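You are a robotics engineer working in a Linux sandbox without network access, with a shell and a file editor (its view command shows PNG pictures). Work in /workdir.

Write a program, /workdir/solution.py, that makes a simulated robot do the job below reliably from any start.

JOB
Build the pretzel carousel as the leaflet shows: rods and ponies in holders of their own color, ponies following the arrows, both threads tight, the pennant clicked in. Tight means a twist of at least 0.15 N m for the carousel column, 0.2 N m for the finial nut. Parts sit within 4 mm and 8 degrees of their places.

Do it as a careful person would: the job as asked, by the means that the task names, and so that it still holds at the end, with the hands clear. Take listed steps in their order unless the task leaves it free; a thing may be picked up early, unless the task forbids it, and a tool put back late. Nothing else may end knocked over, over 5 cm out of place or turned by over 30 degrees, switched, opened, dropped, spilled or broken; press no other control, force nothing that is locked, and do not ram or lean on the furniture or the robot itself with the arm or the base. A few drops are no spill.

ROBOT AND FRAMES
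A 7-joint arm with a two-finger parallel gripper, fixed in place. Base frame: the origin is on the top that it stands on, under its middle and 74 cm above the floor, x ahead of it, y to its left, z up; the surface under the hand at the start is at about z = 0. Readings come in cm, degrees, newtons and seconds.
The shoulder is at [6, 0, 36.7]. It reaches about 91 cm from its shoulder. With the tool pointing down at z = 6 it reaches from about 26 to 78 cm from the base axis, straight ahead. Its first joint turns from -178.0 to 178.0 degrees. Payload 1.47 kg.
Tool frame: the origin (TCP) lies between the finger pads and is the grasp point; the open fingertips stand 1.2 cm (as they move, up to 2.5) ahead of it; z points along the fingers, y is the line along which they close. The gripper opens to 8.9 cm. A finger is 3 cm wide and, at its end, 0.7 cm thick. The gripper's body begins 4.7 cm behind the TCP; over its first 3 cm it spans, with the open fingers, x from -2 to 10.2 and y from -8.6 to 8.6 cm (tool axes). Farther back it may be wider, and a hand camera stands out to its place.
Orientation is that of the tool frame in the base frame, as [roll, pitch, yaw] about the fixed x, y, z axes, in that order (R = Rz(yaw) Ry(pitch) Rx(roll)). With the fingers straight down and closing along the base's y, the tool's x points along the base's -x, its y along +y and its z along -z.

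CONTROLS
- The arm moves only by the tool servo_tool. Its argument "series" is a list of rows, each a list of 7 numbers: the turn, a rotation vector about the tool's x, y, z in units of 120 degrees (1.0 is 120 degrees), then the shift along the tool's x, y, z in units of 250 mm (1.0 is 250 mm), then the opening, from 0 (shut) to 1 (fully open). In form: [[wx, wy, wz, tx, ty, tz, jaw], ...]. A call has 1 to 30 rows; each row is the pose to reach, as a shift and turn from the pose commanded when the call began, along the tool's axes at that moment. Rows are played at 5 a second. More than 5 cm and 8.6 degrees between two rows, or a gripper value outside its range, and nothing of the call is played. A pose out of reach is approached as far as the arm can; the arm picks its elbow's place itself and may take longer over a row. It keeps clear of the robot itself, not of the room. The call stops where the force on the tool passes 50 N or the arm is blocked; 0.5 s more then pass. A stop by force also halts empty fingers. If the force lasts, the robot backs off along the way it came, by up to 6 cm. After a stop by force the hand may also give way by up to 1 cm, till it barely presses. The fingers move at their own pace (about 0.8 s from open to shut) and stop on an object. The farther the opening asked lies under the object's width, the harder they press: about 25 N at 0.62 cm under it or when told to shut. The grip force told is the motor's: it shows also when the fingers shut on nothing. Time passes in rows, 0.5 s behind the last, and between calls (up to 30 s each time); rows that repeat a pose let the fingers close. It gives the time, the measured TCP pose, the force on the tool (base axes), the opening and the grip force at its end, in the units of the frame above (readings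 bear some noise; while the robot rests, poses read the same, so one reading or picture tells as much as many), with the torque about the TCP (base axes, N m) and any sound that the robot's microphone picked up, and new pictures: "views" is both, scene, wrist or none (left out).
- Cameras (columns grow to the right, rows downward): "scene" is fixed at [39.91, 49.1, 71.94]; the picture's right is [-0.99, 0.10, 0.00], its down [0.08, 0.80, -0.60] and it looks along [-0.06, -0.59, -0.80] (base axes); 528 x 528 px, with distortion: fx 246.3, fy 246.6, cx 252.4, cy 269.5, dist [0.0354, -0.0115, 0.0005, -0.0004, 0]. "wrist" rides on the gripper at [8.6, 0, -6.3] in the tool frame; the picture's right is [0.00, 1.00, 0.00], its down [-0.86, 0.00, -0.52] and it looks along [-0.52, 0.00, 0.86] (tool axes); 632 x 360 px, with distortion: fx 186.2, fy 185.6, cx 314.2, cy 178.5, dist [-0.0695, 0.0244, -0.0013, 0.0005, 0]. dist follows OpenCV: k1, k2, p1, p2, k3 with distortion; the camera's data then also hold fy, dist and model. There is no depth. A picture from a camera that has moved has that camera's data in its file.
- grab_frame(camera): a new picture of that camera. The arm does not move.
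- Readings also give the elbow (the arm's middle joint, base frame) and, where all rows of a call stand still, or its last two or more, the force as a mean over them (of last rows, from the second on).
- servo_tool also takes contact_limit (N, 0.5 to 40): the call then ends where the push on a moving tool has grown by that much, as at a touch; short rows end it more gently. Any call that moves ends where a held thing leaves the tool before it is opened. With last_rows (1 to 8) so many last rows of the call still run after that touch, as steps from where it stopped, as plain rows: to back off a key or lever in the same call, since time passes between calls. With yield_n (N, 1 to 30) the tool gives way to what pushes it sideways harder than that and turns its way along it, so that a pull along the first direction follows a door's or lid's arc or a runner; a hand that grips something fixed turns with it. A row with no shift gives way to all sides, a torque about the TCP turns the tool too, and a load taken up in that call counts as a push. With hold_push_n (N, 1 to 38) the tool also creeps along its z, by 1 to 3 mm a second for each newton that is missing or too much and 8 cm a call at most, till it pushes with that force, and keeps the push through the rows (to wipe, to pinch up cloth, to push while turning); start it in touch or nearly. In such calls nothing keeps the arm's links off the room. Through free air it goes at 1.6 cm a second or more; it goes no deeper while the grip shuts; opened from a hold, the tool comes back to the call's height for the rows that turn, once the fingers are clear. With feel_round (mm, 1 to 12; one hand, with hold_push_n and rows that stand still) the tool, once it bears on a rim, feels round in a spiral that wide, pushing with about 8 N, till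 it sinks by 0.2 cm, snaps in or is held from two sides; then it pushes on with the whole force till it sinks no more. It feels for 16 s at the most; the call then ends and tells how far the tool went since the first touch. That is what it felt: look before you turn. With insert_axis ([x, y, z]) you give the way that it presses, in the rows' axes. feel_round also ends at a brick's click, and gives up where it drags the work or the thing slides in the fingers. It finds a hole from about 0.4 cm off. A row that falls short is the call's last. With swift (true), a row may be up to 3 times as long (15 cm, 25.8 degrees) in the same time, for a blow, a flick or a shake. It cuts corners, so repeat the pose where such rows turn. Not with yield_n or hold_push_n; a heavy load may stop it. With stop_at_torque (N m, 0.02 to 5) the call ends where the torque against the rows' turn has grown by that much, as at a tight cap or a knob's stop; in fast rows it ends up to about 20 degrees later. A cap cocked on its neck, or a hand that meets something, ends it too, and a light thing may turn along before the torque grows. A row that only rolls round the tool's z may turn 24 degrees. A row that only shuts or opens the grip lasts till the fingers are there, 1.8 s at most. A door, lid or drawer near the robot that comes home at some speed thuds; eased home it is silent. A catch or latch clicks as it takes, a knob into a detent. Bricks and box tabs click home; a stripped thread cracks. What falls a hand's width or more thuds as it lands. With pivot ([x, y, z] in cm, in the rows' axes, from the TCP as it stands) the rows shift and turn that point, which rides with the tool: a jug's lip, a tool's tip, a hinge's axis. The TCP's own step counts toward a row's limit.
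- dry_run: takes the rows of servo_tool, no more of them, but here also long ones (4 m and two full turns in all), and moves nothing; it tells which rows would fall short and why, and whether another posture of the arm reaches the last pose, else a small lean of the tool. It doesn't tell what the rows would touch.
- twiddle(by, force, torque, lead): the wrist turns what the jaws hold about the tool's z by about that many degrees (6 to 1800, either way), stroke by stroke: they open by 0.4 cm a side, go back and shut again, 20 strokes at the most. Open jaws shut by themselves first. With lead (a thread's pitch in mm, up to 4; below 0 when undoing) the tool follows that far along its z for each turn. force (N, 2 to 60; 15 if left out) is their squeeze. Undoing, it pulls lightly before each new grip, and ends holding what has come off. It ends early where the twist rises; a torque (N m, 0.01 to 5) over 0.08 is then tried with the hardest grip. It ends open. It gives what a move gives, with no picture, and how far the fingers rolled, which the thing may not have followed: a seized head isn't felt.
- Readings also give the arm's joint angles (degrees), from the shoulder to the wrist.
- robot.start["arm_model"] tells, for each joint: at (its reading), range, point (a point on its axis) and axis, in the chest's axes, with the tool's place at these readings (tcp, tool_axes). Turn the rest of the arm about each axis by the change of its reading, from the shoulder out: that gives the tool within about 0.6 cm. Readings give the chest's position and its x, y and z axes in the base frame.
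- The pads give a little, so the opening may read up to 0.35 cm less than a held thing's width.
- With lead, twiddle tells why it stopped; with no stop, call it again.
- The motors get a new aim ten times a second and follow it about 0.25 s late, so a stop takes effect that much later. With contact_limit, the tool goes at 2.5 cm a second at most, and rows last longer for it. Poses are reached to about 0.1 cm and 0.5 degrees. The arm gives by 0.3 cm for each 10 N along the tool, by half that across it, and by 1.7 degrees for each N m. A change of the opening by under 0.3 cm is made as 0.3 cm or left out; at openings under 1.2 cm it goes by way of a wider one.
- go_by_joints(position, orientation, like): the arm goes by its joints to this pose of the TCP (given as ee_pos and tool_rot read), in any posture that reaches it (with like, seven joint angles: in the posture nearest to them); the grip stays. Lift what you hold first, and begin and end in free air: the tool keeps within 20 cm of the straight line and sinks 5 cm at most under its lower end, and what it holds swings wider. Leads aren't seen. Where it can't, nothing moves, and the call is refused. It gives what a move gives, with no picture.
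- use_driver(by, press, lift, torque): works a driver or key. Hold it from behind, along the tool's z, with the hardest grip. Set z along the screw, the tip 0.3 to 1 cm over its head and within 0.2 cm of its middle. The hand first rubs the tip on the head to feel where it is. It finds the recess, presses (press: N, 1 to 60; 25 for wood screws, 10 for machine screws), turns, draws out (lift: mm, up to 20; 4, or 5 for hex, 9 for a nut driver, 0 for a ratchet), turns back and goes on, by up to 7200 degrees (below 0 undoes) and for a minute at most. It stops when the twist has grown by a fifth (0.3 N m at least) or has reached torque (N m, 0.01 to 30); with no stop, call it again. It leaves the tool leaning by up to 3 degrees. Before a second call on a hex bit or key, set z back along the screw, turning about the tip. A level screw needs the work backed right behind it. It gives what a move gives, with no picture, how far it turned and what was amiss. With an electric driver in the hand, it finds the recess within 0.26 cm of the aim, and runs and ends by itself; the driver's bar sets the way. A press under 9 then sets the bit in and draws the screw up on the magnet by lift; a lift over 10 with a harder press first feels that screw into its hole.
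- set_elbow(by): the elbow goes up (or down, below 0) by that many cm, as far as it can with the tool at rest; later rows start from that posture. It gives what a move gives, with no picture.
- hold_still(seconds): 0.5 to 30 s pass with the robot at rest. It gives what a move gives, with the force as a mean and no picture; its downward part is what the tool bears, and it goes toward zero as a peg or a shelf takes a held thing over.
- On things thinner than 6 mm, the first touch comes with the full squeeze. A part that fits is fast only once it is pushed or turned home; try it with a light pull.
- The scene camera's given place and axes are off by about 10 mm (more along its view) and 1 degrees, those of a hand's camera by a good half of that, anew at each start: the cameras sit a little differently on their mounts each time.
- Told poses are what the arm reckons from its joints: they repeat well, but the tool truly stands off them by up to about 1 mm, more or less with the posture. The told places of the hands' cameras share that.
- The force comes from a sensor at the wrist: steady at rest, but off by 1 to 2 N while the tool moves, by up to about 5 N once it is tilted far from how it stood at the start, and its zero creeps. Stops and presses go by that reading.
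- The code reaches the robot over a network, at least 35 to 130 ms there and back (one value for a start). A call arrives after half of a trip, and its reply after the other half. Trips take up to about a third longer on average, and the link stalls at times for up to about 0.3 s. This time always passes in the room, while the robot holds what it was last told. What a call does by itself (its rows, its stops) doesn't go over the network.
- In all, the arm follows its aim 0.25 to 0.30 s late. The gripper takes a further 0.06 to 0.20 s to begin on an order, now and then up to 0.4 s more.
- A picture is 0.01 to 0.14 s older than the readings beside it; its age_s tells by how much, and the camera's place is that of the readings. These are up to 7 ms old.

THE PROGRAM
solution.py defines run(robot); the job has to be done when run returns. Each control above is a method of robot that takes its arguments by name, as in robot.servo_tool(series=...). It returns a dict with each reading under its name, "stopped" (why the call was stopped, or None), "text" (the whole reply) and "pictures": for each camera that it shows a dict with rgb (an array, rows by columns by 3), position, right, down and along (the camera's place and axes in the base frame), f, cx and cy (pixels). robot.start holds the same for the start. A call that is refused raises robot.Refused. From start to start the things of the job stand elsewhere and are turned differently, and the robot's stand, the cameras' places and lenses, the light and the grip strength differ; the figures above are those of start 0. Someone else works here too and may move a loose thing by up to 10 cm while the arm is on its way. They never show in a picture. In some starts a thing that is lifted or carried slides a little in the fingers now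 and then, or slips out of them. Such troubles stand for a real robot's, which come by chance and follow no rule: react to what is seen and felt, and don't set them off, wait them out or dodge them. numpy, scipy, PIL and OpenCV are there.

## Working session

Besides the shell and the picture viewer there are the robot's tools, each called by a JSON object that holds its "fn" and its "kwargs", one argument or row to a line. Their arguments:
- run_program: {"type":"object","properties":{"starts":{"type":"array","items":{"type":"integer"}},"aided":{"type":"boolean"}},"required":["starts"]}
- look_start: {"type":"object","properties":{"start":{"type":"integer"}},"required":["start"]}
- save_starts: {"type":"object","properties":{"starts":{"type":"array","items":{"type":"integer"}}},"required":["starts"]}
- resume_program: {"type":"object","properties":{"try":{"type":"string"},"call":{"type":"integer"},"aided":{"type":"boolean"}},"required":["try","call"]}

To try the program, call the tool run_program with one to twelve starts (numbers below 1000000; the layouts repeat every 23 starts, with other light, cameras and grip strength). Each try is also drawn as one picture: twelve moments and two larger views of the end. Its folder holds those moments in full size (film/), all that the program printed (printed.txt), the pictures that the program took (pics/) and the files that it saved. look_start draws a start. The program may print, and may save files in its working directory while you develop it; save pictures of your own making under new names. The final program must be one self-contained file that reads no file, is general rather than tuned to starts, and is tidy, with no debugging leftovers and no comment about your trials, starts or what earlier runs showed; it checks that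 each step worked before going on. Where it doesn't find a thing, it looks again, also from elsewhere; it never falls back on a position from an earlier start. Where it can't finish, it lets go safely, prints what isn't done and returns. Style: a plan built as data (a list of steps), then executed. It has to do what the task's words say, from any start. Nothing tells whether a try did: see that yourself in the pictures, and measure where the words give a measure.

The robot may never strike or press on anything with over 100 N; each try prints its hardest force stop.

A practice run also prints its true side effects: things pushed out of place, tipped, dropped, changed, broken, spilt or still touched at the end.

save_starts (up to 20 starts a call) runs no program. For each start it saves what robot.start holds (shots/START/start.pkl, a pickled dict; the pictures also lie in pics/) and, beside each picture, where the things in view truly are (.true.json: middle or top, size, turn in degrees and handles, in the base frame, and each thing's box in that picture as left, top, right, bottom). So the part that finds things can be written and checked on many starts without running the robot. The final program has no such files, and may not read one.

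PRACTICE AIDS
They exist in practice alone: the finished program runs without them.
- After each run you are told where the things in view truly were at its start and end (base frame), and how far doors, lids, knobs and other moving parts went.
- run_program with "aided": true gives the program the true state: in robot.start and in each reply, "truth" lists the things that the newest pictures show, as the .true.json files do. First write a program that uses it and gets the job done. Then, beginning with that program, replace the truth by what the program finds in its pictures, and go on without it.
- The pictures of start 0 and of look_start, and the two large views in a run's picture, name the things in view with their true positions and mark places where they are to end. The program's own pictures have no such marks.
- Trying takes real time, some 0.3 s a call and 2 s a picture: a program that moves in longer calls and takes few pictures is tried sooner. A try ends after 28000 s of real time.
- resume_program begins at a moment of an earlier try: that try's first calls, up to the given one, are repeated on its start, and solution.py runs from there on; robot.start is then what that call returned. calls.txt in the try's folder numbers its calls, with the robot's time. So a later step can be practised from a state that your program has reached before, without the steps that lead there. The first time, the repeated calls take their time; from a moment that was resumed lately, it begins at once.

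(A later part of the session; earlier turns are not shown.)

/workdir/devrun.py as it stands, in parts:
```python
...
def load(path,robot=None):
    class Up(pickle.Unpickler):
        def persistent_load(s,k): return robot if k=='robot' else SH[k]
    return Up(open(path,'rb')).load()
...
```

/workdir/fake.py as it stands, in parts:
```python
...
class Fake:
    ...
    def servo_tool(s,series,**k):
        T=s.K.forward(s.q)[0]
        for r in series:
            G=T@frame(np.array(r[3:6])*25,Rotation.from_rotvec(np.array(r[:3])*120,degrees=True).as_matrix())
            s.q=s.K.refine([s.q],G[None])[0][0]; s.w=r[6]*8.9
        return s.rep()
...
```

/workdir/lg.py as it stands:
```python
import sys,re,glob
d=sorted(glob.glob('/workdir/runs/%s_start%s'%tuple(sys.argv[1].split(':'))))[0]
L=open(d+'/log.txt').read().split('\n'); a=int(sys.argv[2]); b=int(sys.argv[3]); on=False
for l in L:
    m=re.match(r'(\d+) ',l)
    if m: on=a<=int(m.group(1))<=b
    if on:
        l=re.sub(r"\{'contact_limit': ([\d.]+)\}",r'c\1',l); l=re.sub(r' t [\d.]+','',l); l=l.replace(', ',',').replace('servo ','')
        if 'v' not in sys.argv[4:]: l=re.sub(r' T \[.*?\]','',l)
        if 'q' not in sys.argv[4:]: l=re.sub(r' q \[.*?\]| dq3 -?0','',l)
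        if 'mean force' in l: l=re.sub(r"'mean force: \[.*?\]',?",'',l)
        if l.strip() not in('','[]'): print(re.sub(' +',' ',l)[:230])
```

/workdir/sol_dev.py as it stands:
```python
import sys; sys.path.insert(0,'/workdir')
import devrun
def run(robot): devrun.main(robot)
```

```bash
cd /workdir; python lg.py 029:0 137 190 v; sed -n 140,165p runs/029_start0/calls.txt | cut -c1-260
```

```text
137 n3 d2.40 [28.75,28.46,26.71] [179.9,35.9,134.4] F [0.1,-0.1,-0.7] T [-0.04,-0.04,0.02] w 3.92
138 pic p038
 fit rod guide n149 m0.91 [ 0.03 0.04 -0. ] [ 0. 0.1 -0.2] | err [-0.02 0.01] z0 10.4/10.4 tilt 0 dyaw -0.6
## step 3: the rod guide is in place [396s]
139 n1 d0.00 [28.75,28.45,26.68] [-180.0,36.0,134.4] F [-0.1,-0.3,-0.7] T [-0.02,-0.06,0.05] w 2.52
140 go_by dq 3 [37.61,-21.48,28.94] [180.0,14.9,28.7] F [-0.1,-0.9,-0.5] T [0.12,0.0,-0.03] w 2.52
141 pic p039
 fit white rod n55 m0.91 [-0.04 0.06 0. ] [0. 0. 0.] | err [-0.01 -0.01] z0 1.2/1.2 tilt 0
142 c7.0 n5 d11.10 dq3 -1 [37.65,-21.44,17.81] [179.9,15.0,28.8] F [-0.2,-0.6,-0.4] T [0.1,0.0,-0.02] w 2.52
143 pic p040
 fit white rod n54 m0.69 [ 0.01 -0.1 -0. ] [-0. 0. 0.] | err [-0. -0.11] z0 1.2/1.2 tilt 0
144 c7.0 n2 d0.91 [37.66,-21.51,16.93] [179.9,15.0,28.8] F [-0.2,-0.6,-0.4] T [0.08,-0.01,-0.01] w 2.52
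145 c4.0 n8 d2.60 [37.66,-21.52,14.29] [179.9,15.0,28.8] F [-0.3,-0.7,-0.4] T [0.1,-0.03,-0.03] w 2.52
146 n1 d0.00 [37.66,-21.52,14.29] [179.9,15.0,28.8] F [-0.2,-0.8,-0.4] T [0.1,-0.02,-0.03] w 1.25
147 pic p041
 fit white rod HELD n38 m0.45 [-0.04 0.02 0.12] [-0.1 -1.3 0. ] | err [-0.18 -0.15] z0 1.1/1.2 tilt 0
148 n4 d2.60 [37.69,-21.52,16.94] [179.9,15.0,28.8] F [-0.2,-0.5,-0.6] T [0.07,-0.01,-0.03] w 1.19
149 n12 d12.00 [37.74,-21.45,28.91] [179.9,15.0,28.8] F [-0.1,-0.5,-0.8] T [0.08,0.01,-0.03] w 1.19
150 go_by dq 1 [24.91,28.26,34.62] [179.9,14.9,134.5] F [0.2,-0.2,-0.4] T [0.02,0.01,0.0] w 1.19
151 go_by dq 2 [24.98,28.23,28.6] [179.9,15.0,134.5] F [0.0,-0.3,-0.6] T [0.03,-0.01,0.01] w 1.19
152 pic p042
 fit white rod HELD n51 m0.47 [ 0.05 -0.04 0.19] [ 0.2 -1.9 -0.1] | err [ 0.13 -0.2 ] z0 15.3/15.5 tilt 0
 fit base n391 m0.89 [-0. -0.04 -0. ] [-0. 0. 0.2] | err [-0.05 0.03] z0 -0.0/0.0 tilt 0 dyaw -0.2
 fit rod guide n167 m0.88 [ 0.01 0.04 -0. ] [ 0. 0. -0.5] | err [-0.04 -0.02] z0 10.4/10.4 tilt 0 dyaw -0.7
153 c7.0 n3 d3.62 [24.89,28.26,25.03] [179.9,15.0,135.0] F [0.1,-0.4,-0.4] T [0.05,0.0,0.01] w 1.19
154 pic p043
 fit white rod HELD n51 m0.47 [-0.08 0.04 0.1 ] [-0.1 -0. 0. ] | err [ 0.15 -0. ] z0 11.9/11.9 tilt 0
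 fit base n395 m0.87 [-0.01 -0.02 -0. ] [-0. 0. -0.] | err [-0.06 0.02] z0 -0.0/0.0 tilt 0 dyaw -0.2
 fit rod guide n165 m0.89 [-0. 0.02 -0. ] [0. 0. 0.2] | err [-0.05 -0.02] z0 10.4/10.4 tilt 0 dyaw -0.5
155 c7.0 n2 d0.01 [24.9,28.25,25.02] [179.9,15.0,135.0] F [0.2,-0.5,-0.3] T [0.07,0.02,0.01] w 1.19
156 c3.0 n30 d7.08 dq3 1 [24.91,28.21,17.92] [180.0,15.0,135.0] F [0.1,-0.5,-0.4] T [0.06,0.01,0.02] w 1.19
157 c3.0 n14 d3.18 [24.94,28.27,15.74] [180.0,15.0,135.0] F [0.0,-0.5,0.1] T [0.03,0.01,0.02] w 1.19
 ['stopped in row 11: TOUCH']
158 n1 d0.00 [24.94,28.26,15.73] [180.0,15.0,135.0] F [0.2,-0.4,-0.2] T [0.04,0.02,0.02] w 2.49
159 n9 d9.25 dq3 1 [24.86,28.18,25.01] [179.9,15.0,135.0] F [0.1,-0.3,-0.4] T [0.03,0.0,0.01] w 2.49
160 n5 d3.62 [24.88,28.15,28.64] [179.9,15.0,135.0] F [0.2,-0.4,-0.4] T [0.04,0.01,0.01] w 2.49
161 pic p044
 fit white rod n34 m0.68 [-0.01 -0.06 0. ] [ 0. 0. -0.] | err [ 0.02 -0.13] z0 2.6/2.6 tilt 0
## step 4: the white rod is in place [435s]
162 n1 d0.00 [24.88,28.15,28.62] [180.0,15.0,135.0] F [0.1,-0.3,-0.5] T [0.03,0.01,0.01] w 2.49
163 go_by dq 0 [33.81,-21.45,28.92] [-179.9,14.8,28.7] F [-0.1,-0.8,-0.5] T [0.11,0.01,-0.03] w 2.49
164 pic p045
 fit white rod n55 m0.91 [-0.05 0. 0. ] [0.1 0. 0. ] | err [-0.02 0.01] z0 1.2/1.2 tilt 0
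165 c7.0 n5 d11.10 dq3 -1 [33.86,-21.4,17.82] [-180.0,14.9,28.8] F [-0.1,-0.6,-0.3] T [0.1,0.0,-0.02] w 2.49
166 pic p046
 fit white rod n53 m0.75 [ 0.03 -0.03 -0. ] [-0. 0. 0.] | err [ 0.01 -0.02] z0 1.2/1.2 tilt 0
167 c7.0 n2 d0.90 [33.87,-21.4,16.91] [-180.0,14.9,28.8] F [-0.2,-0.8,-0.4] T [0.11,-0.01,-0.02] w 2.49
168 c4.0 n8 d2.60 [33.88,-21.4,14.33] [-180.0,14.9,28.8] F [-0.1,-0.8,-0.4] T [0.11,0.01,-0.03] w 2.49
169 n1 d0.00 [33.86,-21.39,14.32] [-180.0,14.9,28.8] F [-0.1,-0.8,-0.4] T [0.12,0.0,-0.03] w 1.28
170 pic p047
 fit white rod HELD n38 m0.63 [-0.07 -0.01 0.15] [ 0.1 -1. -0. ] | err [-0.21 -0.07] z0 1.1/1.2 tilt 0
171 n4 d2.60 [33.85,-21.4,16.99] [-180.0,14.9,28.8] F [-0.2,-0.7,-0.5] T [0.1,-0.02,-0.02] w 1.28
172 n12 d12.00 [33.82,-21.36,28.95] [-179.8,15.2,28.9] F [0.1,-0.8,-0.6] T [0.11,0.03,-0.04] w 1.28
173 go_by dq 0 [31.07,24.43,28.61] [-180.0,14.9,-75.0] F [0.1,-0.6,0.3] T [0.05,0.02,-0.02] w 1.28
174 pic p048
 fit white rod HELD n49 m0.63 [-0.19 0.01 0.18] [ 0. -1. -0.] | err [-0.18 0.45] z0 15.4/15.5 tilt 0
 fit base n352 m0.89 [-0.01 0.02 -0. ] [ 0. -0. -0.] | err [-0.07 0.04] z0 -0.0/0.0 tilt 0 dyaw -0.3
 fit rod guide n147 m0.90 [ 0.02 -0.01 -0. ] [-0. -0. 0.2] | err [-0.05 -0.01] z0 10.4/10.4 tilt 0 dyaw -0.4
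175 c7.0 n3 d3.59 [31.1,24.43,25.02] [180.0,14.9,-75.4] F [0.2,-0.6,0.1] T [0.07,0.04,-0.01] w 1.28
176 pic p049
 fit white rod HELD n49 m0.65 [-0.23 0.03 0.17] [ 0. -0. -0.] | err [-0.14 0.37] z0 11.8/11.9 tilt 0
 fit white rod HELD n49 m0.71 [-0.22 0.01 0.26] [ 0.1 -0.3 -0. ] | err [-0.18 0.46] z0 11.7/11.9 tilt 0
 fit base n357 m0.91 [-0.02 -0. -0. ] [ 0. -0. -0.1] | err [-0.1 0.04] z0 -0.0/0.0 tilt 0 dyaw -0.4
 fit rod guide n146 m0.88 [ 0. -0. 0.] [ 0. -0. -0.2] | err [-0.07 -0.01] z0 10.4/10.4 tilt 0 dyaw -0.6
177 c7.0 n2 d0.16 dq3 -1 [31.13,24.35,25.04] [179.8,15.7,-75.5] F [0.1,-0.6,0.2] T [0.06,0.03,-0.01] w 1.28
178 c3.0 n30 d7.08 [31.15,24.26,17.92] [179.8,15.7,-75.5] F [0.1,-0.6,0.3] T [0.06,0.02,-0.03] w 1.28
179 c3.0 n14 d3.18 [31.17,24.29,15.72] [179.8,15.7,-75.4] F [0.2,-0.8,1.1] T [0.08,0.04,-0.02] w 1.28
 ['stopped in row 11: TOUCH']
180 n1 d0.00 [31.17,24.28,15.71] [179.8,15.7,-75.4] F [0.2,-0.7,0.6] T [0.07,0.02,-0.02] w 2.55
181 n9 d9.28 dq3 2 [31.04,24.2,24.99] [180.0,15.8,-75.4] F [0.3,-0.6,0.4] T [0.06,0.04,-0.02] w 2.55
182 n5 d3.61 dq3 1 [30.96,24.27,28.61] [180.0,15.8,-75.5] F [0.2,-0.7,0.5] T [0.07,0.04,-0.02] w 2.55
183 pic p050
 fit white rod n39 m0.72 [-0.13 -0.01 -0. ] [ 0. -0. -0.] | err [-0.05 0.05] z0 2.6/2.6 tilt 0
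## step 4: the white rod is in place [475s]
184 n1 d0.00 [30.96,24.28,28.6] [179.9,15.8,-75.5] F [0.2,-0.6,0.4] T [0.07,0.04,-0.03] w 2.55
185 go_by dq 0 [29.92,-21.45,28.65] [179.9,-0.1,-136.2] F [0.2,-0.5,0.0] T [0.07,0.04,-0.01] w 2.55
186 pic p051
 fit white rod n58 m0.74 [0.02 0.02 0. ] [-0.1 -0. -0. ] | err [0.05 0.02] z0 1.2/1.2 tilt 0
187 c7.0 n5 d11.10 [29.92,-21.3,17.54] [179.9,0.0,-136.2] F [0.1,-0.4,0.3] T [0.06,0.01,-0.01] w 2.55
188 pic p052
 fit white rod n57 m0.61 [ 0.01 -0.02 0. ] [-0.1 -0. 0. ] | err [0.05 0. ] z0 1.2/1.2 tilt 0
189 c7.0 n2 d0.90 [29.93,-21.3,16.62] [179.9,0.0,-136.2] F [0.0,-0.4,0.1] T [0.06,0.0,-0.01] w 2.55
190 c4.0 n8 d2.60 [29.99,-21.32,14.01] [179.9,0.0,-136.2] F [0.0,-0.4,0.1] T [0.06,0.01,0.0] w 2.55
140 373.6 s go_by_joints
141 373.6 s grab_frame
142 379.1 s servo_tool
143 379.2 s grab_frame
144 380.5 s servo_tool
145 382.7 s servo_tool
146 383.9 s servo_tool
147 384.0 s grab_frame
148 385.5 s servo_tool
149 388.5 s servo_tool
150 391.3 s go_by_joints
151 392.3 s go_by_joints
152 392.4 s grab_frame
153 394.8 s servo_tool
154 394.9 s grab_frame
155 396.1 s servo_tool
156 402.7 s servo_tool
157 405.5 s servo_tool
158 406.5 s servo_tool
159 408.9 s servo_tool
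160 410.6 s servo_tool
161 410.6 s grab_frame
162 411.8 s servo_tool
163 414.4 s go_by_joints
164 414.5 s grab_frame
165 419.9 s servo_tool
```

```bash
cd /workdir; for s in 0 3 12 13; do echo == $s; python - <<E
import re
L=open('runs/029_start$s/log.txt').read().split('\n')
prev=None
for l in L:
    m=re.match(r'(\d+) servo.* n(\d+) d([\d.]+).*?t [\d.]+ (\[.*?\]) (\[.*?\]) F (\[.*?\]) T (\[.*?\]) w ([\d.]+)',l)
    if m:
        w=float(m.group(8))
        if m.group(2)=='1' and 0.9<w<1.6: print(m.group(1),'shut',m.group(4),m.group(5),'F',m.group(6),'T',m.group(7),w)
E
done
```

```text
== 0
82 shut [15.02, 40.0, 13.82] [-180.0, -0.1, -145.8] F [0.0, -0.4, 0.5] T [0.07, 0.0, 0.0] 1.59
146 shut [37.66, -21.52, 14.29] [179.9, 15.0, 28.8] F [-0.2, -0.8, -0.4] T [0.1, -0.02, -0.03] 1.25
169 shut [33.86, -21.39, 14.32] [-180.0, 14.9, 28.8] F [-0.1, -0.8, -0.4] T [0.12, 0.0, -0.03] 1.28
191 shut [29.99, -21.32, 14.01] [179.9, 0.0, -136.2] F [0.1, -0.5, 0.2] T [0.06, 0.01, -0.01] 1.07
213 shut [26.28, -21.34, 14.32] [-179.8, 14.9, -31.2] F [0.1, -0.8, 0.2] T [0.1, -0.01, -0.03] 1.13
237 shut [22.46, -21.19, 14.35] [-179.9, 15.1, -16.1] F [0.0, -0.6, 0.1] T [0.1, 0.0, -0.03] 1.13
259 shut [18.42, -21.18, 14.3] [-179.9, 15.1, -136.2] F [0.1, -0.3, 0.8] T [0.0, 0.04, 0.01] 1.13
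== 3
123 shut [34.45, -18.96, 14.0] [179.9, 0.0, -130.9] F [0.2, 0.0, 0.2] T [0.0, 0.03, 0.01] 1.24
145 shut [30.75, -19.31, 14.31] [-179.8, 15.1, -26.1] F [-0.4, 0.0, 0.1] T [0.0, -0.06, -0.02] 1.36
168 shut [26.76, -19.52, 14.27] [179.9, 15.0, -131.2] F [-0.3, -0.3, 0.4] T [0.05, -0.02, 0.0] 1.24
190 shut [23.23, -19.87, 14.32] [179.8, 14.9, -26.2] F [-0.4, 0.1, 0.2] T [-0.04, -0.08, -0.01] 1.28
213 shut [19.12, -20.08, 14.31] [-179.9, 15.3, -131.0] F [-0.2, -0.1, 0.3] T [0.02, -0.01, 0.0] 1.32
237 shut [15.45, -20.41, 14.26] [-179.9, 15.1, -86.0] F [-0.4, -0.3, 0.2] T [0.03, -0.06, -0.02] 1.36
== 12
78 shut [21.8, 2.69, 3.04] [179.9, -15.1, 163.6] F [0.4, -0.1, -0.1] T [0.09, 0.07, 0.0] 1.58
105 shut [24.44, -38.0, 13.83] [179.9, -0.1, 74.7] F [0.1, 0.1, 0.3] T [0.03, 0.03, 0.0] 1.58
193 shut [49.87, 3.89, 14.31] [-179.8, 14.9, 55.7] F [0.3, 0.2, -0.1] T [-0.03, 0.04, 0.0] 1.19
215 shut [52.6, 6.02, 14.3] [-180.0, 15.2, -94.1] F [0.2, -1.1, 0.1] T [0.16, 0.03, 0.03] 1.19
237 shut [47.12, 1.29, 14.32] [-179.9, 15.1, 10.8] F [0.2, -0.4, -0.6] T [0.07, 0.04, -0.02] 1.19
260 shut [43.9, -1.18, 14.0] [-179.9, 0.2, 40.7] F [-0.2, -0.5, 0.0] T [0.09, -0.03, 0.0] 1.19
283 shut [41.1, -3.74, 14.02] [-180.0, -0.1, -4.2] F [-0.4, -0.4, 0.1] T [0.06, -0.06, 0.0] 1.06
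305 shut [38.22, -6.13, 14.02] [-180.0, 0.1, -64.5] F [-0.5, -0.3, 0.2] T [0.04, -0.1, -0.01] 1.06
== 13
61 shut [47.08, -12.21, 13.85] [-180.0, 0.0, -42.6] F [-0.2, -0.2, 0.2] T [0.0, -0.04, 0.0] 1.57
124 shut [57.11, 11.66, 14.31] [179.8, 15.0, -61.7] F [0.0, -0.1, 0.4] T [-0.01, -0.02, 0.0] 1.37
147 shut [57.53, 15.71, 14.31] [179.9, 15.1, 73.5] F [0.7, 0.4, 0.4] T [-0.05, 0.05, -0.01] 1.37
169 shut [57.32, 19.36, 14.33] [-179.8, 14.9, -121.5] F [-1.1, -0.4, 0.6] T [0.04, -0.16, -0.02] 1.4
191 shut [57.51, 23.09, 14.39] [-179.9, 14.7, -61.5] F [-0.1, 0.5, 1.1] T [-0.07, -0.07, 0.0] 1.37
214 shut [57.75, 26.97, 14.33] [179.8, 15.1, 43.1] F [0.2, 1.0, 0.5] T [-0.16, -0.01, 0.03] 1.31
237 shut [57.69, 30.82, 14.34] [-179.9, 15.0, 163.5] F [-0.5, -0.1, 0.5] T [0.02, -0.08, 0.02] 1.37
```

```bash
cd /workdir; python - <<E
import pickle
for n in (39,41,42,44,80):
    try: d=pickle.load(open('runs/029_start0/p%03d.pkl'%n,'rb'))
    except Exception as e: print(e); continue
    print(n)
    for x in d['truth']:
        if 'rod' in x['name'] and 'guide' not in x['name']: print('  ',{k:v for k,v in x.items() if k not in('box',)})
E
ls runs/029_start0/film runs/029_start0/pics | head -40
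```

```text
39
   {'name': 'pink pretzel rod', 'centre': [18.5, -21.2, 7.4], 'size': [1.5, 1.5, 12.4], 'yaw': 89.0, 'tilt': 0, 'foot_top_z': [1.2, 13.6]}
   {'name': 'white pretzel rod', 'centre': [29.9, -21.4, 7.4], 'size': [1.5, 1.5, 12.4], 'yaw': 89.0, 'tilt': 0, 'foot_top_z': [1.2, 13.6]}
   {'name': 'pink pretzel rod', 'centre': [22.3, -21.3, 7.4], 'size': [1.5, 1.5, 12.4], 'yaw': 89.0, 'tilt': 0, 'foot_top_z': [1.2, 13.6]}
   {'name': 'white pretzel rod', 'centre': [33.7, -21.5, 7.4], 'size': [1.5, 1.5, 12.4], 'yaw': 89.0, 'tilt': 0, 'foot_top_z': [1.2, 13.6]}
   {'name': 'pink pretzel rod', 'centre': [26.1, -21.3, 7.4], 'size': [1.5, 1.5, 12.4], 'yaw': 89.0, 'tilt': 0, 'foot_top_z': [1.2, 13.6]}
   {'name': 'white pretzel rod', 'centre': [37.5, -21.5, 7.4], 'size': [1.5, 1.5, 12.4], 'yaw': 89.0, 'tilt': 0, 'foot_top_z': [1.2, 13.6]}
41
   {'name': 'pink pretzel rod', 'centre': [18.5, -21.2, 7.4], 'size': [1.5, 1.5, 12.4], 'yaw': 89.0, 'tilt': 0, 'foot_top_z': [1.2, 13.6]}
   {'name': 'white pretzel rod', 'centre': [29.9, -21.4, 7.4], 'size': [1.5, 1.5, 12.4], 'yaw': 89.0, 'tilt': 0, 'foot_top_z': [1.2, 13.6]}
   {'name': 'pink pretzel rod', 'centre': [22.3, -21.3, 7.4], 'size': [1.5, 1.5, 12.4], 'yaw': 89.0, 'tilt': 0, 'foot_top_z': [1.2, 13.6]}
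   {'name': 'white pretzel rod', 'centre': [33.7, -21.5, 7.4], 'size': [1.5, 1.5, 12.4], 'yaw': 89.0, 'tilt': 0, 'foot_top_z': [1.2, 13.6]}
   {'name': 'pink pretzel rod', 'centre': [26.1, -21.3, 7.4], 'size': [1.5, 1.5, 12.4], 'yaw': 89.0, 'tilt': 0, 'foot_top_z': [1.2, 13.6]}
   {'name': 'white pretzel rod', 'centre': [37.5, -21.6, 7.4], 'size': [1.5, 1.5, 12.4], 'yaw': 89.0, 'tilt': 0, 'foot_top_z': [1.2, 13.6]}
42
   {'name': 'pink pretzel rod', 'centre': [18.5, -21.2, 7.4], 'size': [1.5, 1.5, 12.4], 'yaw': 89.0, 'tilt': 0, 'foot_top_z': [1.2, 13.6]}
   {'name': 'white pretzel rod', 'centre': [29.9, -21.4, 7.4], 'size': [1.5, 1.5, 12.4], 'yaw': 89.0, 'tilt': 0, 'foot_top_z': [1.2, 13.6]}
   {'name': 'pink pretzel rod', 'centre': [22.3, -21.3, 7.4], 'size': [1.5, 1.5, 12.4], 'yaw': 89.0, 'tilt': 0, 'foot_top_z': [1.2, 13.6]}
   {'name': 'white pretzel rod', 'centre': [33.7, -21.5, 7.4], 'size': [1.5, 1.5, 12.4], 'yaw': 89.0, 'tilt': 0, 'foot_top_z': [1.2, 13.6]}
   {'name': 'pink pretzel rod', 'centre': [26.1, -21.3, 7.4], 'size': [1.5, 1.5, 12.4], 'yaw': 89.0, 'tilt': 0, 'foot_top_z': [1.2, 13.6]}
   {'name': 'white pretzel rod', 'centre': [25.1, 28.1, 21.7], 'size': [1.5, 1.5, 12.4], 'yaw': -165.0, 'tilt': 0, 'foot_top_z': [15.5, 27.9]}
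44
   {'name': 'pink pretzel rod', 'centre': [18.5, -21.2, 7.4], 'size': [1.5, 1.5, 12.4], 'yaw': 89.0, 'tilt': 0, 'foot_top_z': [1.2, 13.6]}
   {'name': 'white pretzel rod', 'centre': [29.9, -21.4, 7.4], 'size': [1.5, 1.5, 12.4], 'yaw': 89.0, 'tilt': 0, 'foot_top_z': [1.2, 13.6]}
   {'name': 'pink pretzel rod', 'centre': [22.3, -21.3, 7.4], 'size': [1.5, 1.5, 12.4], 'yaw': 89.0, 'tilt': 0, 'foot_top_z': [1.2, 13.6]}
   {'name': 'white pretzel rod', 'centre': [33.7, -21.5, 7.4], 'size': [1.5, 1.5, 12.4], 'yaw': 89.0, 'tilt': 0, 'foot_top_z': [1.2, 13.6]}
   {'name': 'pink pretzel rod', 'centre': [26.1, -21.3, 7.4], 'size': [1.5, 1.5, 12.4], 'yaw': 89.0, 'tilt': 0, 'foot_top_z': [1.2, 13.6]}
   {'name': 'white pretzel rod', 'centre': [25.0, 28.1, 8.8], 'size': [1.5, 1.5, 12.4], 'yaw': -165.0, 'tilt': 0, 'foot_top_z': [2.6, 15.0]}
80
   {'name': 'pink pretzel rod', 'centre': [32.9, 28.0, 8.8], 'size': [1.5, 1.5, 12.4], 'yaw': -163.0, 'tilt': 0, 'foot_top_z': [2.6, 15.0]}
   {'name': 'white pretzel rod', 'centre': [30.8, 31.4, 8.8], 'size': [1.5, 1.5, 12.4], 'yaw': -88.0, 'tilt': 0, 'foot_top_z': [2.6, 15.0]}
   {'name': 'pink pretzel rod', 'centre': [27.0, 24.2, 8.8], 'size': [1.5, 1.5, 12.4], 'yaw': 32.0, 'tilt': 0, 'foot_top_z': [2.6, 15.0]}
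   {'name': 'white pretzel rod', 'centre': [30.9, 24.4, 8.8], 'size': [1.5, 1.5, 12.4], 'yaw': -13.0, 'tilt': 0, 'foot_top_z': [2.6, 15.0]}
   {'name': 'pink pretzel rod', 'centre': [26.9, 31.2, 8.8], 'size': [1.5, 1.5, 12.4], 'yaw': -148.0, 'tilt': 0, 'foot_top_z': [2.6, 15.0]}
   {'name': 'white pretzel rod', 'centre': [24.9, 27.8, 8.8], 'size': [1.5, 1.5, 12.4], 'yaw': -163.0, 'tilt': 0, 'foot_top_z': [2.6, 15.0]}
runs/029_start0/film:
00_0s.png
01_27s.png
02_44s.png
03_97s.png
04_123s.png
05_152s.png
06_192s.png
07_314s.png
08_388s.png
09_486s.png
10_574s.png
11_683s.png

runs/029_start0/pics:
000_scene.json
000_scene.png
000_wrist.json
000_wrist.png
003_wrist.json
003_wrist.png
006_wrist.json
006_wrist.png
008_wrist.json
008_wrist.png
010_wrist.json
010_wrist.png
013_wrist.json
013_wrist.png
017_wrist.json
017_wrist.png
020_wrist.json
020_wrist.png
022_wrist.json
022_wrist.png
025_wrist.json
025_wrist.png
027_wrist.json
027_wrist.png
031_wrist.json
```

View /workdir/runs/029_start0/film.png

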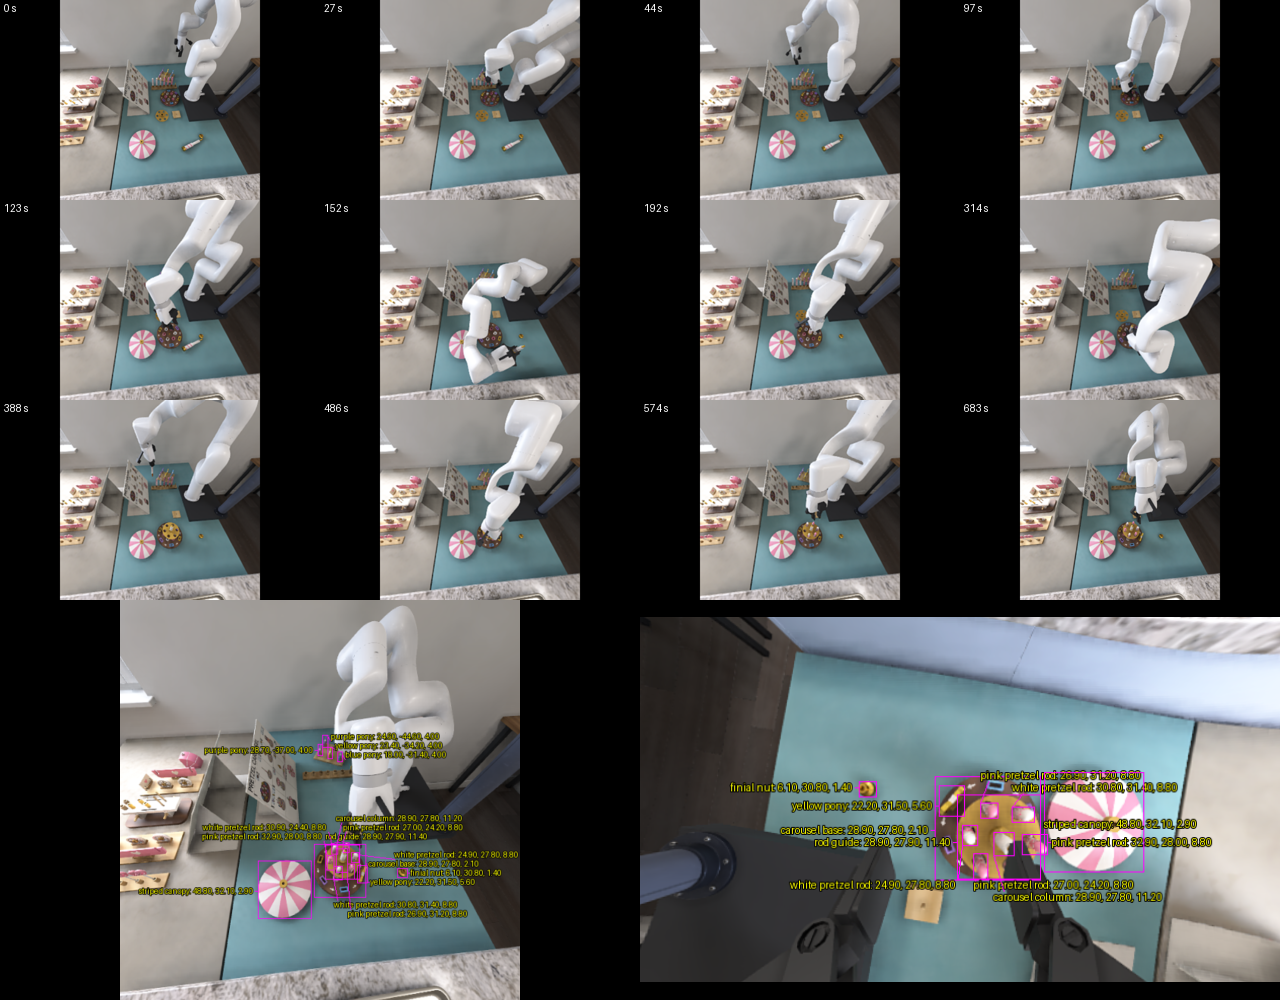

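```bash
cd /workdir; cat > solution.py <<'E'
import numpy as np
def run(robot):
    def jaw(w,n=1):
        r=robot.servo_tool(series=[[0,0,0,0,0,0,w/8.9]]*n,views='none'); return r
    for w in (1.7,1.6,1.55,1.5,1.45,1.4,1.35,1.3):
        r=jaw(w); r2=robot.hold_still(seconds=0.5)
        print(w,r['gripper_width'],r['gripper_force'],r2['gripper_width'],r2['gripper_force'],r['contact_force'])
        r=jaw(2.5); print('   open',r['gripper_width'],r['gripper_force'])
E
```

```text
(no output)
```

{"fn": "resume_program", "kwargs": {
  "try": "029_start0",
  "call": 145,
  "aided": true
}}

```text
start 0: the program ran to its end; ended at 409 s after 24 calls; force stops 0; side effects: none; picture: runs/030_start0/film.png
truly, at the start (base frame, cm): carousel base middle [22.5, -6.1, 2.1], turned 90.0 degrees; rod guide middle [32.3, 11.3, 1.0], turned -90.0 degrees; pink pretzel rod middle [18.5, -21.2, 7.4], turned 89.0 degrees; white pretzel rod middle [29.9, -21.4, 7.4], turned 89.0 degrees; pink pretzel rod middle [22.3, -21.3, 7.4], turned 89.0 degrees; white pretzel rod middle [33.7, -21.5, 7.4], turned 89.0 degrees; pink pretzel rod middle [26.1, -21.3, 7.4], turned 89.0 degrees; white pretzel rod middle [37.5, -21.5, 7.4], turned 89.0 degrees; blue pony middle [18.1, -31.3, 4.0], turned -118.0 degrees; yellow pony middle [23.4, -34.1, 4.0], turned -118.0 degrees; purple pony middle [28.7, -36.9, 4.0], turned -118.0 degrees; blue pony middle [14.0, -38.9, 4.0], turned -118.0 degrees; yellow pony middle [19.3, -41.7, 4.0], turned -118.0 degrees; purple pony middle [24.6, -44.5, 4.0], turned -118.0 degrees; striped canopy middle [48.8, 32.1, 2.9], turned 166.0 degrees; carousel column middle [13.6, 35.5, 1.1], turned -161.0 degrees
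truly, at the end (base frame, cm): carousel base middle [29.1, 28.0, 2.1], turned 90.0 degrees; rod guide middle [29.1, 28.1, 11.4], turned 30.0 degrees; pink pretzel rod middle [18.5, -21.2, 7.4], turned 89.0 degrees; white pretzel rod middle [29.9, -21.4, 7.4], turned 89.0 degrees; pink pretzel rod middle [22.3, -21.2, 7.4], turned 89.0 degrees; white pretzel rod middle [33.7, -21.5, 7.4], turned 89.0 degrees; pink pretzel rod middle [26.1, -21.3, 7.4], turned 89.0 degrees; white pretzel rod middle [37.5, -21.5, 7.4], turned 89.0 degrees; blue pony middle [18.1, -31.3, 4.0], turned -118.0 degrees; yellow pony middle [23.4, -34.1, 4.0], turned -118.0 degrees; purple pony middle [28.7, -36.9, 4.0], turned -118.0 degrees; blue pony middle [14.0, -38.9, 4.0], turned -118.0 degrees; yellow pony middle [19.3, -41.7, 4.0], turned -118.0 degrees; purple pony middle [24.6, -44.5, 4.0], turned -118.0 degrees; striped canopy middle [48.8, 32.1, 2.9], turned 166.0 degrees; carousel column middle [29.1, 28.0, 11.2], turned -169.0 degrees
1.7 1.71 0.1 1.71 0.1 [-0.1, -0.7, -0.4]
   open 2.52 0.1
1.6 1.65 0.1 1.65 0.0 [-0.2, -0.6, -0.4]
   open 2.52 0.0
1.55 1.51 0.1 1.51 0.0 [-0.1, -0.6, -0.4]
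   open 2.52 0.0
1.5 1.51 0.2 1.51 0.1 [-0.1, -0.6, -0.3]
   open 2.52 0.1
1.45 1.51 0.6 1.51 1.1 [-0.2, -0.8, -0.4]
   open 2.49 0.0
1.4 1.48 1.6 1.48 1.9 [0.0, -0.8, -0.3]
   open 2.49 0.0
1.35 1.45 9.2 1.48 3.1 [-0.1, -0.7, -0.5]
   open 2.55 0.1
1.3 1.45 5.2 1.45 5.5 [-0.1, -0.8, -0.5]
   open 2.49 0.0
```

```bash
cd /workdir; cat > solution.py <<'E'
import numpy as np
def run(robot):
    def jaw(w,n=1):
        r=robot.servo_tool(series=[[0,0,0,0,0,0,w/8.9]]*n,views='none'); return r
    for w in (1.25,1.2,1.15,1.1,1.05,1.0):
        r=jaw(w); r2=robot.hold_still(seconds=0.5)
        print(w,r['gripper_width'],r['gripper_force'],r2['gripper_width'],r2['gripper_force'],r['contact_force'],[l for l in r['text'].split('\n') if 'heard' in l])
        r=jaw(2.5)
E
```

```text
(no output)
```

{"fn": "resume_program", "kwargs": {
  "try": "029_start0",
  "call": 145,
  "aided": false
}}

```text
start 0: the program ran to its end; ended at 405 s after 18 calls; force stops 0; side effects: none; picture: runs/031_start0/film.png
truly, at the start (base frame, cm): carousel base middle [22.5, -6.1, 2.1], turned 90.0 degrees; rod guide middle [32.3, 11.3, 1.0], turned -90.0 degrees; pink pretzel rod middle [18.5, -21.2, 7.4], turned 89.0 degrees; white pretzel rod middle [29.9, -21.4, 7.4], turned 89.0 degrees; pink pretzel rod middle [22.3, -21.3, 7.4], turned 89.0 degrees; white pretzel rod middle [33.7, -21.5, 7.4], turned 89.0 degrees; pink pretzel rod middle [26.1, -21.3, 7.4], turned 89.0 degrees; white pretzel rod middle [37.5, -21.5, 7.4], turned 89.0 degrees; blue pony middle [18.1, -31.3, 4.0], turned -118.0 degrees; yellow pony middle [23.4, -34.1, 4.0], turned -118.0 degrees; purple pony middle [28.7, -36.9, 4.0], turned -118.0 degrees; blue pony middle [14.0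, -38.9, 4.0], turned -118.0 degrees; yellow pony middle [19.3, -41.7, 4.0], turned -118.0 degrees; purple pony middle [24.6, -44.5, 4.0], turned -118.0 degrees; striped canopy middle [48.8, 32.1, 2.9], turned 166.0 degrees; carousel column middle [13.6, 35.5, 1.1], turned -161.0 degrees
truly, at the end (base frame, cm): carousel base middle [29.1, 28.0, 2.1], turned 90.0 degrees; rod guide middle [29.1, 28.1, 11.4], turned 30.0 degrees; pink pretzel rod middle [18.5, -21.2, 7.4], turned 89.0 degrees; white pretzel rod middle [29.9, -21.4, 7.4], turned 89.0 degrees; pink pretzel rod middle [22.3, -21.2, 7.4], turned 89.0 degrees; white pretzel rod middle [33.7, -21.5, 7.4], turned 89.0 degrees; pink pretzel rod middle [26.1, -21.3, 7.4], turned 89.0 degrees; white pretzel rod middle [37.6, -21.7, 7.4], turned 89.0 degrees; blue pony middle [18.1, -31.3, 4.0], turned -118.0 degrees; yellow pony middle [23.4, -34.1, 4.0], turned -118.0 degrees; purple pony middle [28.7, -36.9, 4.0], turned -118.0 degrees; blue pony middle [14.0, -38.9, 4.0], turned -118.0 degrees; yellow pony middle [19.3, -41.7, 4.0], turned -118.0 degrees; purple pony middle [24.6, -44.5, 4.0], turned -118.0 degrees; striped canopy middle [48.8, 32.1, 2.9], turned 166.0 degrees; carousel column middle [29.1, 28.0, 11.2], turned -169.0 degrees
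1.25 1.45 6.1 1.45 6.7 [-0.2, -0.8, -0.3] []
1.2 1.45 6.2 1.45 6.7 [-0.2, -0.7, -0.3] []
1.15 1.45 7.8 1.45 7.8 [0.0, -0.7, -0.4] []
1.1 1.45 10.1 1.45 9.3 [-0.1, -0.7, -0.2] []
1.05 1.45 10.5 1.45 11.0 [0.0, -0.8, -0.3] []
1.0 1.45 14.5 1.45 14.0 [-0.2, -0.7, -0.2] []
```

```bash
cd /workdir; cp sol_dev.py solution.py; python lg.py 029:3 258 275 q | cut -c1-260; echo; python lg.py 029:0 272 306 q
```

```text
258 c4.0 n6 d1.60 dq3 -0 [29.49,-1.71,5.52] [-180.0,22.0,9.1] F [-0.8,0.6,0.0] w 6.51 q [-1,14,-1,156,-8,31,-4]
259 n1 d0.00 dq3 -0 [29.49,-1.72,5.57] [179.9,22.0,9.1] F [-0.8,0.2,0.8] w 5.27 q [-1,14,-1,156,-8,31,-4]
260 pic p071
 fit blue pony HELD n46 m0.74 [-0.07 -0.03 0.05] [ 0.1 1.1 -0. ] | err [ 0.03 -0.02] z0 1.0/1.0 tilt 1 dyaw 0.1
261 n3 d1.60 dq3 0 [29.54,-1.69,7.11] [-180.0,22.0,9.1] F [-0.8,0.4,-0.3] w 5.27 q [-1,11,0,157,-7,35,-4]
262 n13 d13.20 dq3 0 [29.44,-1.81,20.33] [179.9,22.1,9.1] F [-0.9,0.6,-0.2] w 5.27 q [-1,-16,0,154,-4,64,-7]
263 go_by dq 2 [41.48,-12.18,20.62] [-178.0,9.1,-124.7] F [-0.4,0.2,0.0] w 5.27 q [-49,-10,28,149,22,37,86]
263 go_by_joints REFUSED it found no way there; nothing moved {'position': [18.1,-26.4,13.6],'like': [-96.0,-5.2,60.0,172.8,71.3,-13.2,158.9],'orientation': [180.0,22.0,93.1]}
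264 go_by dq 3 [35.38,-20.43,15.7] [-179.9,16.1,164.7] F [-0.2,0.2,0.3] w 5.27 q [-70,-7,41,161,45,12,123]
264 go_by_joints REFUSED it found no way there; nothing moved {'position': [18.1,-26.4,13.6],'like': [-96.0,-5.2,60.0,172.8,71.3,-13.2,158.9],'orientation': [180.0,22.0,93.1]}
265 go_by dq 3 [28.02,-24.42,14.14] [179.3,18.2,128.3] F [-0.5,0.4,0.1] w 5.27 q [-80,-6,48,167,58,-1,141]
265 go_by_joints REFUSED it found no way there; nothing moved {'position': [18.1,-26.4,13.6],'like': [-96.0,-5.2,60.0,172.8,71.3,-13.2,158.9],'orientation': [180.0,22.0,93.1]}
265 go_by_joints REFUSED it found no way there; nothing moved {'position': [23.3,-25.7,13.7],'like': [-88.1,-5.6,53.8,170.0,64.7,-7.2,150.1],'orientation': [179.6,19.7,110.6]}
## step 5: go_by_joints was refused: it found no way there; nothing moved [575s]
265 go_by_joints REFUSED it found no way there; nothing moved {'position': [18.1,-26.4,13.6],'like': [-95.9,-5.0,60.0,172.3,73.2,-13.3,157.0],'orientation': [180.0,22.0,93.1]}
265 go_by_joints REFUSED it found no way there; nothing moved {'position': [23.3,-25.8,13.7],'like': [-88.1,-5.5,53.8,169.8,65.7,-7.2,149.1],'orientation': [179.5,19.8,110.6]}
266 go_by dq 3 [25.73,-25.15,13.84] [179.5,18.9,119.5] F [-1.0,0.5,-0.1] w 5.27 q [-82,-6,48,169,59,-4,148]
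266 go_by_joints REFUSED it found no way there; nothing moved {'position': [23.3,-25.8,13.7],'like': [-88.1,-5.5,53.8,169.8,65.7,-7.2,149.1],'orientation': [179.5,19.8,110.6]}
267 go_by dq 3 [24.58,-25.52,13.78] [179.6,19.5,115.1] F [-0.6,0.2,0.3] w 5.27 q [-83,-6,48,170,60,-6,150]
267 go_by_joints REFUSED it found no way there; nothing moved {'position': [23.3,-25.8,13.7],'like': [-88.1,-5.5,53.8,169.8,65.7,-7.2,149.1],'orientation': [179.5,19.8,110.6]}
## step 5: go_by_joints was refused: it found no way there; nothing moved [577s]
267 go_by_joints REFUSED it found no way there; nothing moved {'position': [18.1,-26.4,13.6],'like': [-95.9,-5.0,60.0,172.3,73.2,-13.3,157.0],'orientation': [180.0,22.0,93.1]}
267 go_by_joints REFUSED it found no way there; nothing moved {'position': [21.4,-26.2,13.7],'like': [-89.3,-5.2,54.2,171.1,66.7,-9.8,153.6],'orientation': [179.7,20.7,104.1]}
267 go_by_joints REFUSED it found no way there; nothing moved {'position': [23.0,-25.9,13.7],'like': [-85.9,-5.4,51.3,170.4,63.5,-8.1,151.9],'orientation': [179.7,20.1,109.6]}
268 go_by dq 1 [23.76,-25.71,13.78] [179.7,19.9,112.4] F [-1.3,0.5,-0.1] w 5.27 q [-83,-6,49,170,61,-7,152]
268 go_by_joints REFUSED it found no way there; nothing moved {'position': [23.0,-25.9,13.7],'like': [-85.9,-5.4,51.3,170.4,63.5,-8.1,151.9],'orientation': [179.7,20.1,109.6]}
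## step 5: go_by_joints was refused: it found no way there; nothing moved [579s]
268 go_by_joints REFUSED it found no way there; nothing moved {'position': [18.1,-26.4,13.6],'like': [-95.9,-5.0,60.0,172.3,73.2,-13.3,157.0],'orientation': [180.0,22.0,93.1]}
268 go_by_joints REFUSED it found no way there; nothing moved {'position': [21.0,-26.2,13.7],'like': [-89.6,-5.3,54.4,171.4,67.1,-10.3,154.4],'orientation': [179.8,20.9,102.7]}
268 go_by_joints REFUSED it found no way there; nothing moved {'position': [22.4,-26.0,13.7],'like': [-86.4,-5.4,51.5,170.9,64.0,-8.9,153.2],'orientation': [179.7,20.4,107.5]}
268 go_by_joints REFUSED it found no way there; nothing moved {'position': [23.1,-25.9,13.8],'like': [-84.8,-5.5,50.1,170.6,62.4,-8.1,152.5],'orientation': [179.7,20.2,110.0]}
## step 5: go_by_joints was refused: it found no way there; nothing moved [579s]
268 go_by_joints REFUSED it found no way there; nothing moved {'position': [18.1,-26.4,13.6],'like': [-95.9,-5.0,60.0,172.3,73.2,-13.3,157.0],'orientation': [180.0,22.0,93.1]}
268 go_by_joints REFUSED it found no way there; nothing moved {'position': [21.0,-26.2,13.7],'like': [-89.6,-5.3,54.4,171.4,67.1,-10.3,154.4],'orientation': [179.8,20.9,102.7]}
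268 go_by_joints REFUSED it found no way there; nothing moved {'position': [22.4,-26.0,13.7],'like': [-86.4,-5.4,51.5,170.9,64.0,-8.9,153.2],'orientation': [179.7,20.4,107.5]}
268 go_by_joints REFUSED it found no way there; nothing moved {'position': [23.1,-25.9,13.8],'like': [-84.8,-5.5,50.1,170.6,62.4,-8.1,152.5],'orientation': [179.7,20.2,110.0]}
## step 5: go_by_joints was refused: it found no way there; nothing moved [580s]
268 go_by_joints REFUSED it found no way there; nothing moved {'position': [18.1,-26.4,13.6],'like': [-95.9,-5.0,60.0,172.3,73.2,-13.3,157.0],'orientation': [180.0,22.0,93.1]}
268 go_by_joints REFUSED it found no way there; nothing moved {'position': [21.0,-26.2,13.7],'like': [-89.6,-5.3,54.4,171.4,67.1,-10.3,154.4],'orientation': [179.8,20.9,102.7]}
268 go_by_joints REFUSED it found no way there; nothing moved {'position': [22.4,-26.0,13.7],'like': [-86.4,-5.4,51.5,170.9,64.0,-8.9,153.2],'orientation': [179.7,20.4,107.5]}
268 go_by_joints REFUSED it found no way there; nothing moved {'position': [23.1,-25.9,13.8],'like': [-84.8,-5.5,50.1,170.6,62.4,-8.1,152.5],'orientation': [179.7,20.2,110.0]}
## step 5: go_by_joints was refused: it found no way there; nothing moved [580s]
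## not done: step 5 failed for the blue pony [580s]
## end real 580s cpu 26s mem 209

272 n5 d3.61 dq3 0 [33.09,27.91,28.63] [179.9,15.3,-30.1] F [-0.2,-0.4,0.2] w 2.49 q [35,-8,3,133,16,62,60]
273 pic p074
 fit pink rod n38 m0.63 [-0.1 -0.03 -0. ] [ 0.1 -0. -0. ] | err [-0.2 -0.03] z0 2.6/2.6 tilt 0
## step 4: the pink rod is in place [629s]
274 n1 d0.00 dq3 0 [33.08,27.91,28.61] [179.9,15.3,-30.1] F [-0.2,-0.6,0.2] w 6.47 q [35,-8,3,133,16,62,60]
275 go_by dq 9 [46.98,-8.76,24.14] [179.7,15.3,-118.8] F [0.0,-0.2,0.6] w 6.47 q [4,-4,-22,138,19,45,87]
276 go_by dq 18 [19.32,-41.66,20.28] [-180.0,14.9,151.8] F [-0.1,-0.1,0.0] w 6.47 q [-27,0,-48,143,24,29,113]
277 pic p075
 fit yellow pony n45 m0.82 [0.01 0.06 0. ] [0. 0. 0.2] | err [-0.03 -0.02] z0 1.0/1.0 tilt 0 dyaw 0.1
278 c7.0 n5 d11.30 dq3 17 [19.19,-41.71,8.94] [-180.0,14.9,152.2] F [0.0,0.1,0.1] w 6.47 q [-39,24,-31,137,68,23,77]
279 pic p076
 fit yellow pony n45 m0.84 [ 0.07 0.01 -0. ] [-0. 0. 0.4] | err [ 0.04 -0.01] z0 1.0/1.0 tilt 0 dyaw 0.5
280 c7.0 n2 d1.90 dq3 3 [19.27,-41.69,7.03] [180.0,14.9,152.5] F [0.1,0.1,-0.1] w 6.47 q [-41,28,-28,136,73,23,72]
281 c4.0 n6 d1.60 dq3 2 [19.28,-41.66,5.5] [180.0,14.9,152.7] F [-0.1,0.0,0.3] w 6.47 q [-43,31,-26,134,77,23,69]
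282 n1 d0.00 dq3 0 [19.28,-41.66,5.49] [180.0,14.9,152.7] F [-0.1,0.0,0.3] w 5.28 q [-43,31,-26,134,77,23,69]
283 pic p077
 fit yellow pony HELD n34 m0.59 [-0.01 -0. 0.02] [ 0.1 0.2 -0.1] | err [ 0.06 -0. ] z0 1.0/1.0 tilt 2 dyaw 0.7
284 n3 d1.60 dq3 -2 [19.25,-41.66,7.03] [180.0,14.9,152.7] F [-0.1,-0.3,0.1] w 5.28 q [-41,28,-28,136,73,23,72]
285 n13 d13.20 dq3 -20 [19.19,-41.78,20.28] [180.0,14.9,152.7] F [0.1,-0.2,0.0] w 5.28 q [-26,1,-49,142,24,29,112]
286 go_by dq 14 [47.23,-1.05,22.21] [-176.4,-0.1,-26.5] F [-0.1,-0.4,0.3] w 5.28 q [8,-3,-11,139,4,42,21]
287 go_by dq 6 [24.16,35.16,25.86] [179.8,15.0,149.6] F [-0.1,0.0,0.0] w 5.28 q [64,-7,6,137,-18,54,-69]
288 go_by dq 7 [22.5,31.82,19.89] [179.6,15.1,149.7] F [0.0,-0.1,0.2] w 5.28 q [62,-7,7,148,-21,43,-64]
289 pic p078
 fit yellow pony HELD n45 m0.62 [-0.17 -0.03 0.09] [ 0.1 1.4 -0. ] | err [ 0.09 -0.01] z0 15.4/15.3 tilt 1 dyaw 0.8
 fit yellow pony HELD n44 m0.64 [-0.05 -0.01 0.04] [ 0.1 1.1 -0. ] | err [ 0.1 -0.03] z0 15.3/15.3 tilt 1 dyaw 0.8
 fit base n346 m0.84 [ 0.01 0. -0. ] [-0. -0. -0.] | err [-0.1 0.04] z0 -0.0/0.0 tilt 0 dyaw -0.3
290 c7.0 n5 d9.22 dq3 -7 [22.35,31.96,10.62] [179.9,16.2,149.7] F [0.0,0.0,0.3] w 5.28 q [68,10,0,148,-35,29,-50]
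291 pic p079
 fit yellow pony HELD n42 m0.69 [-0.02 -0.03 0.01] [ 0.1 2.2 -0. ] | err [ 0.01 -0.1 ] z0 6.1/6.1 tilt 2 dyaw 0.7
 fit base n199 m0.77 [ 0.02 0.02 -0. ] [-0. -0. 0.2] | err [-0.08 0.06] z0 -0.0/0.0 tilt 0 dyaw -0.1
292 c7.0 n2 d1.50 dq3 -1 [22.39,31.89,9.13] [179.9,16.2,149.7] F [-0.1,0.0,0.2] w 5.28 q [68,13,-1,148,-38,26,-47]
293 c3.0 n12 d2.66 dq3 -1 [22.41,31.9,7.98] [179.9,16.2,149.7] F [0.0,-0.1,0.2] w 5.28 q [68,16,-2,147,-40,25,-45]
 ['stopped in row 7: TOUCH']
294 {'hold_push_n': 5,'feel_round': 4,'insert_axis': [0.28,-0.0,0.96]} n3 d0.00 dq3 1 [22.15,31.75,7.02] [-179.5,16.7,152.0] F [4.6,-2.9,6.0] w 5.25 q [68,18,-1,147,-44,24,-44]
 ['the tool went since the first touch: [-0.3,-0.18,-0.04]']
295 n1 d0.00 dq3 0 [22.15,31.74,7.01] [-179.5,16.7,152.0] F [0.1,-0.2,0.2] w 6.53 q [67,18,-1,147,-44,24,-44]
296 n3 d2.12 dq3 2 [22.08,32.0,8.92] [-179.3,16.2,152.6] F [0.0,-0.2,0.2] w 6.53 q [66,14,2,147,-39,26,-49]
297 n11 d10.93 dq3 4 [22.4,31.92,19.82] [-179.3,16.2,152.6] F [-0.2,-0.2,0.1] w 6.53 q [64,-6,6,148,-22,44,-65]
298 pic p080
 fit yellow pony n44 m0.34 [-0.13 0.05 -0. ] [-0. -0. -0.2] | err [0.25 0.34] z0 2.6/2.6 tilt 6 dyaw -2.3
## step 5: the yellow pony is not where it was [697s]
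299 pic p081
 fit base n371 m0.82 [-0.14 -0.21 -0. ] [-0. -0. 1.6] | err [-0.03 0.05] z0 -0.0/0.0 tilt 0 dyaw -0.5
300 go_by dq 1 [18.45,29.97,26.22] [-179.9,-31.1,19.9] F [0.2,-0.2,1.0] w 6.53 q [80,-34,1,165,-42,41,91]
301 pic p082
302 go_by dq 2 [23.01,27.34,26.22] [-180.0,-31.0,100.2] F [0.1,-0.5,1.2] w 6.53 q [93,-58,-59,168,-37,36,-29]
303 pic p083
 fit yellow pony n100 m0.63 [-0.22 0.39 0. ] [-0. -0.1 -2.5] | err [-0.09 0.29] z0 2.6/2.6 tilt 6 dyaw -3.1
304 pic p084
 fit yellow pony n52 m0.94 [0.06 0.2 0. ] [-0. -0. -1.7] | err [-0.03 0.49] z0 2.6/2.6 tilt 6 dyaw -4.7
## step 5: the yellow pony is in place [703s]
## step 5: no grip serves for the purple pony [704s]
## step 5: no grip serves for the purple pony [706s]
## step 5: no grip serves for the purple pony [707s]
## step 5: no grip serves for the purple pony [708s]
## step 5: no grip serves for the purple pony [710s]
## step 5: no grip serves for the purple pony [711s]
## not done: step 5 failed for the purple pony [711s]
## end real 711s cpu 73s mem 218
```

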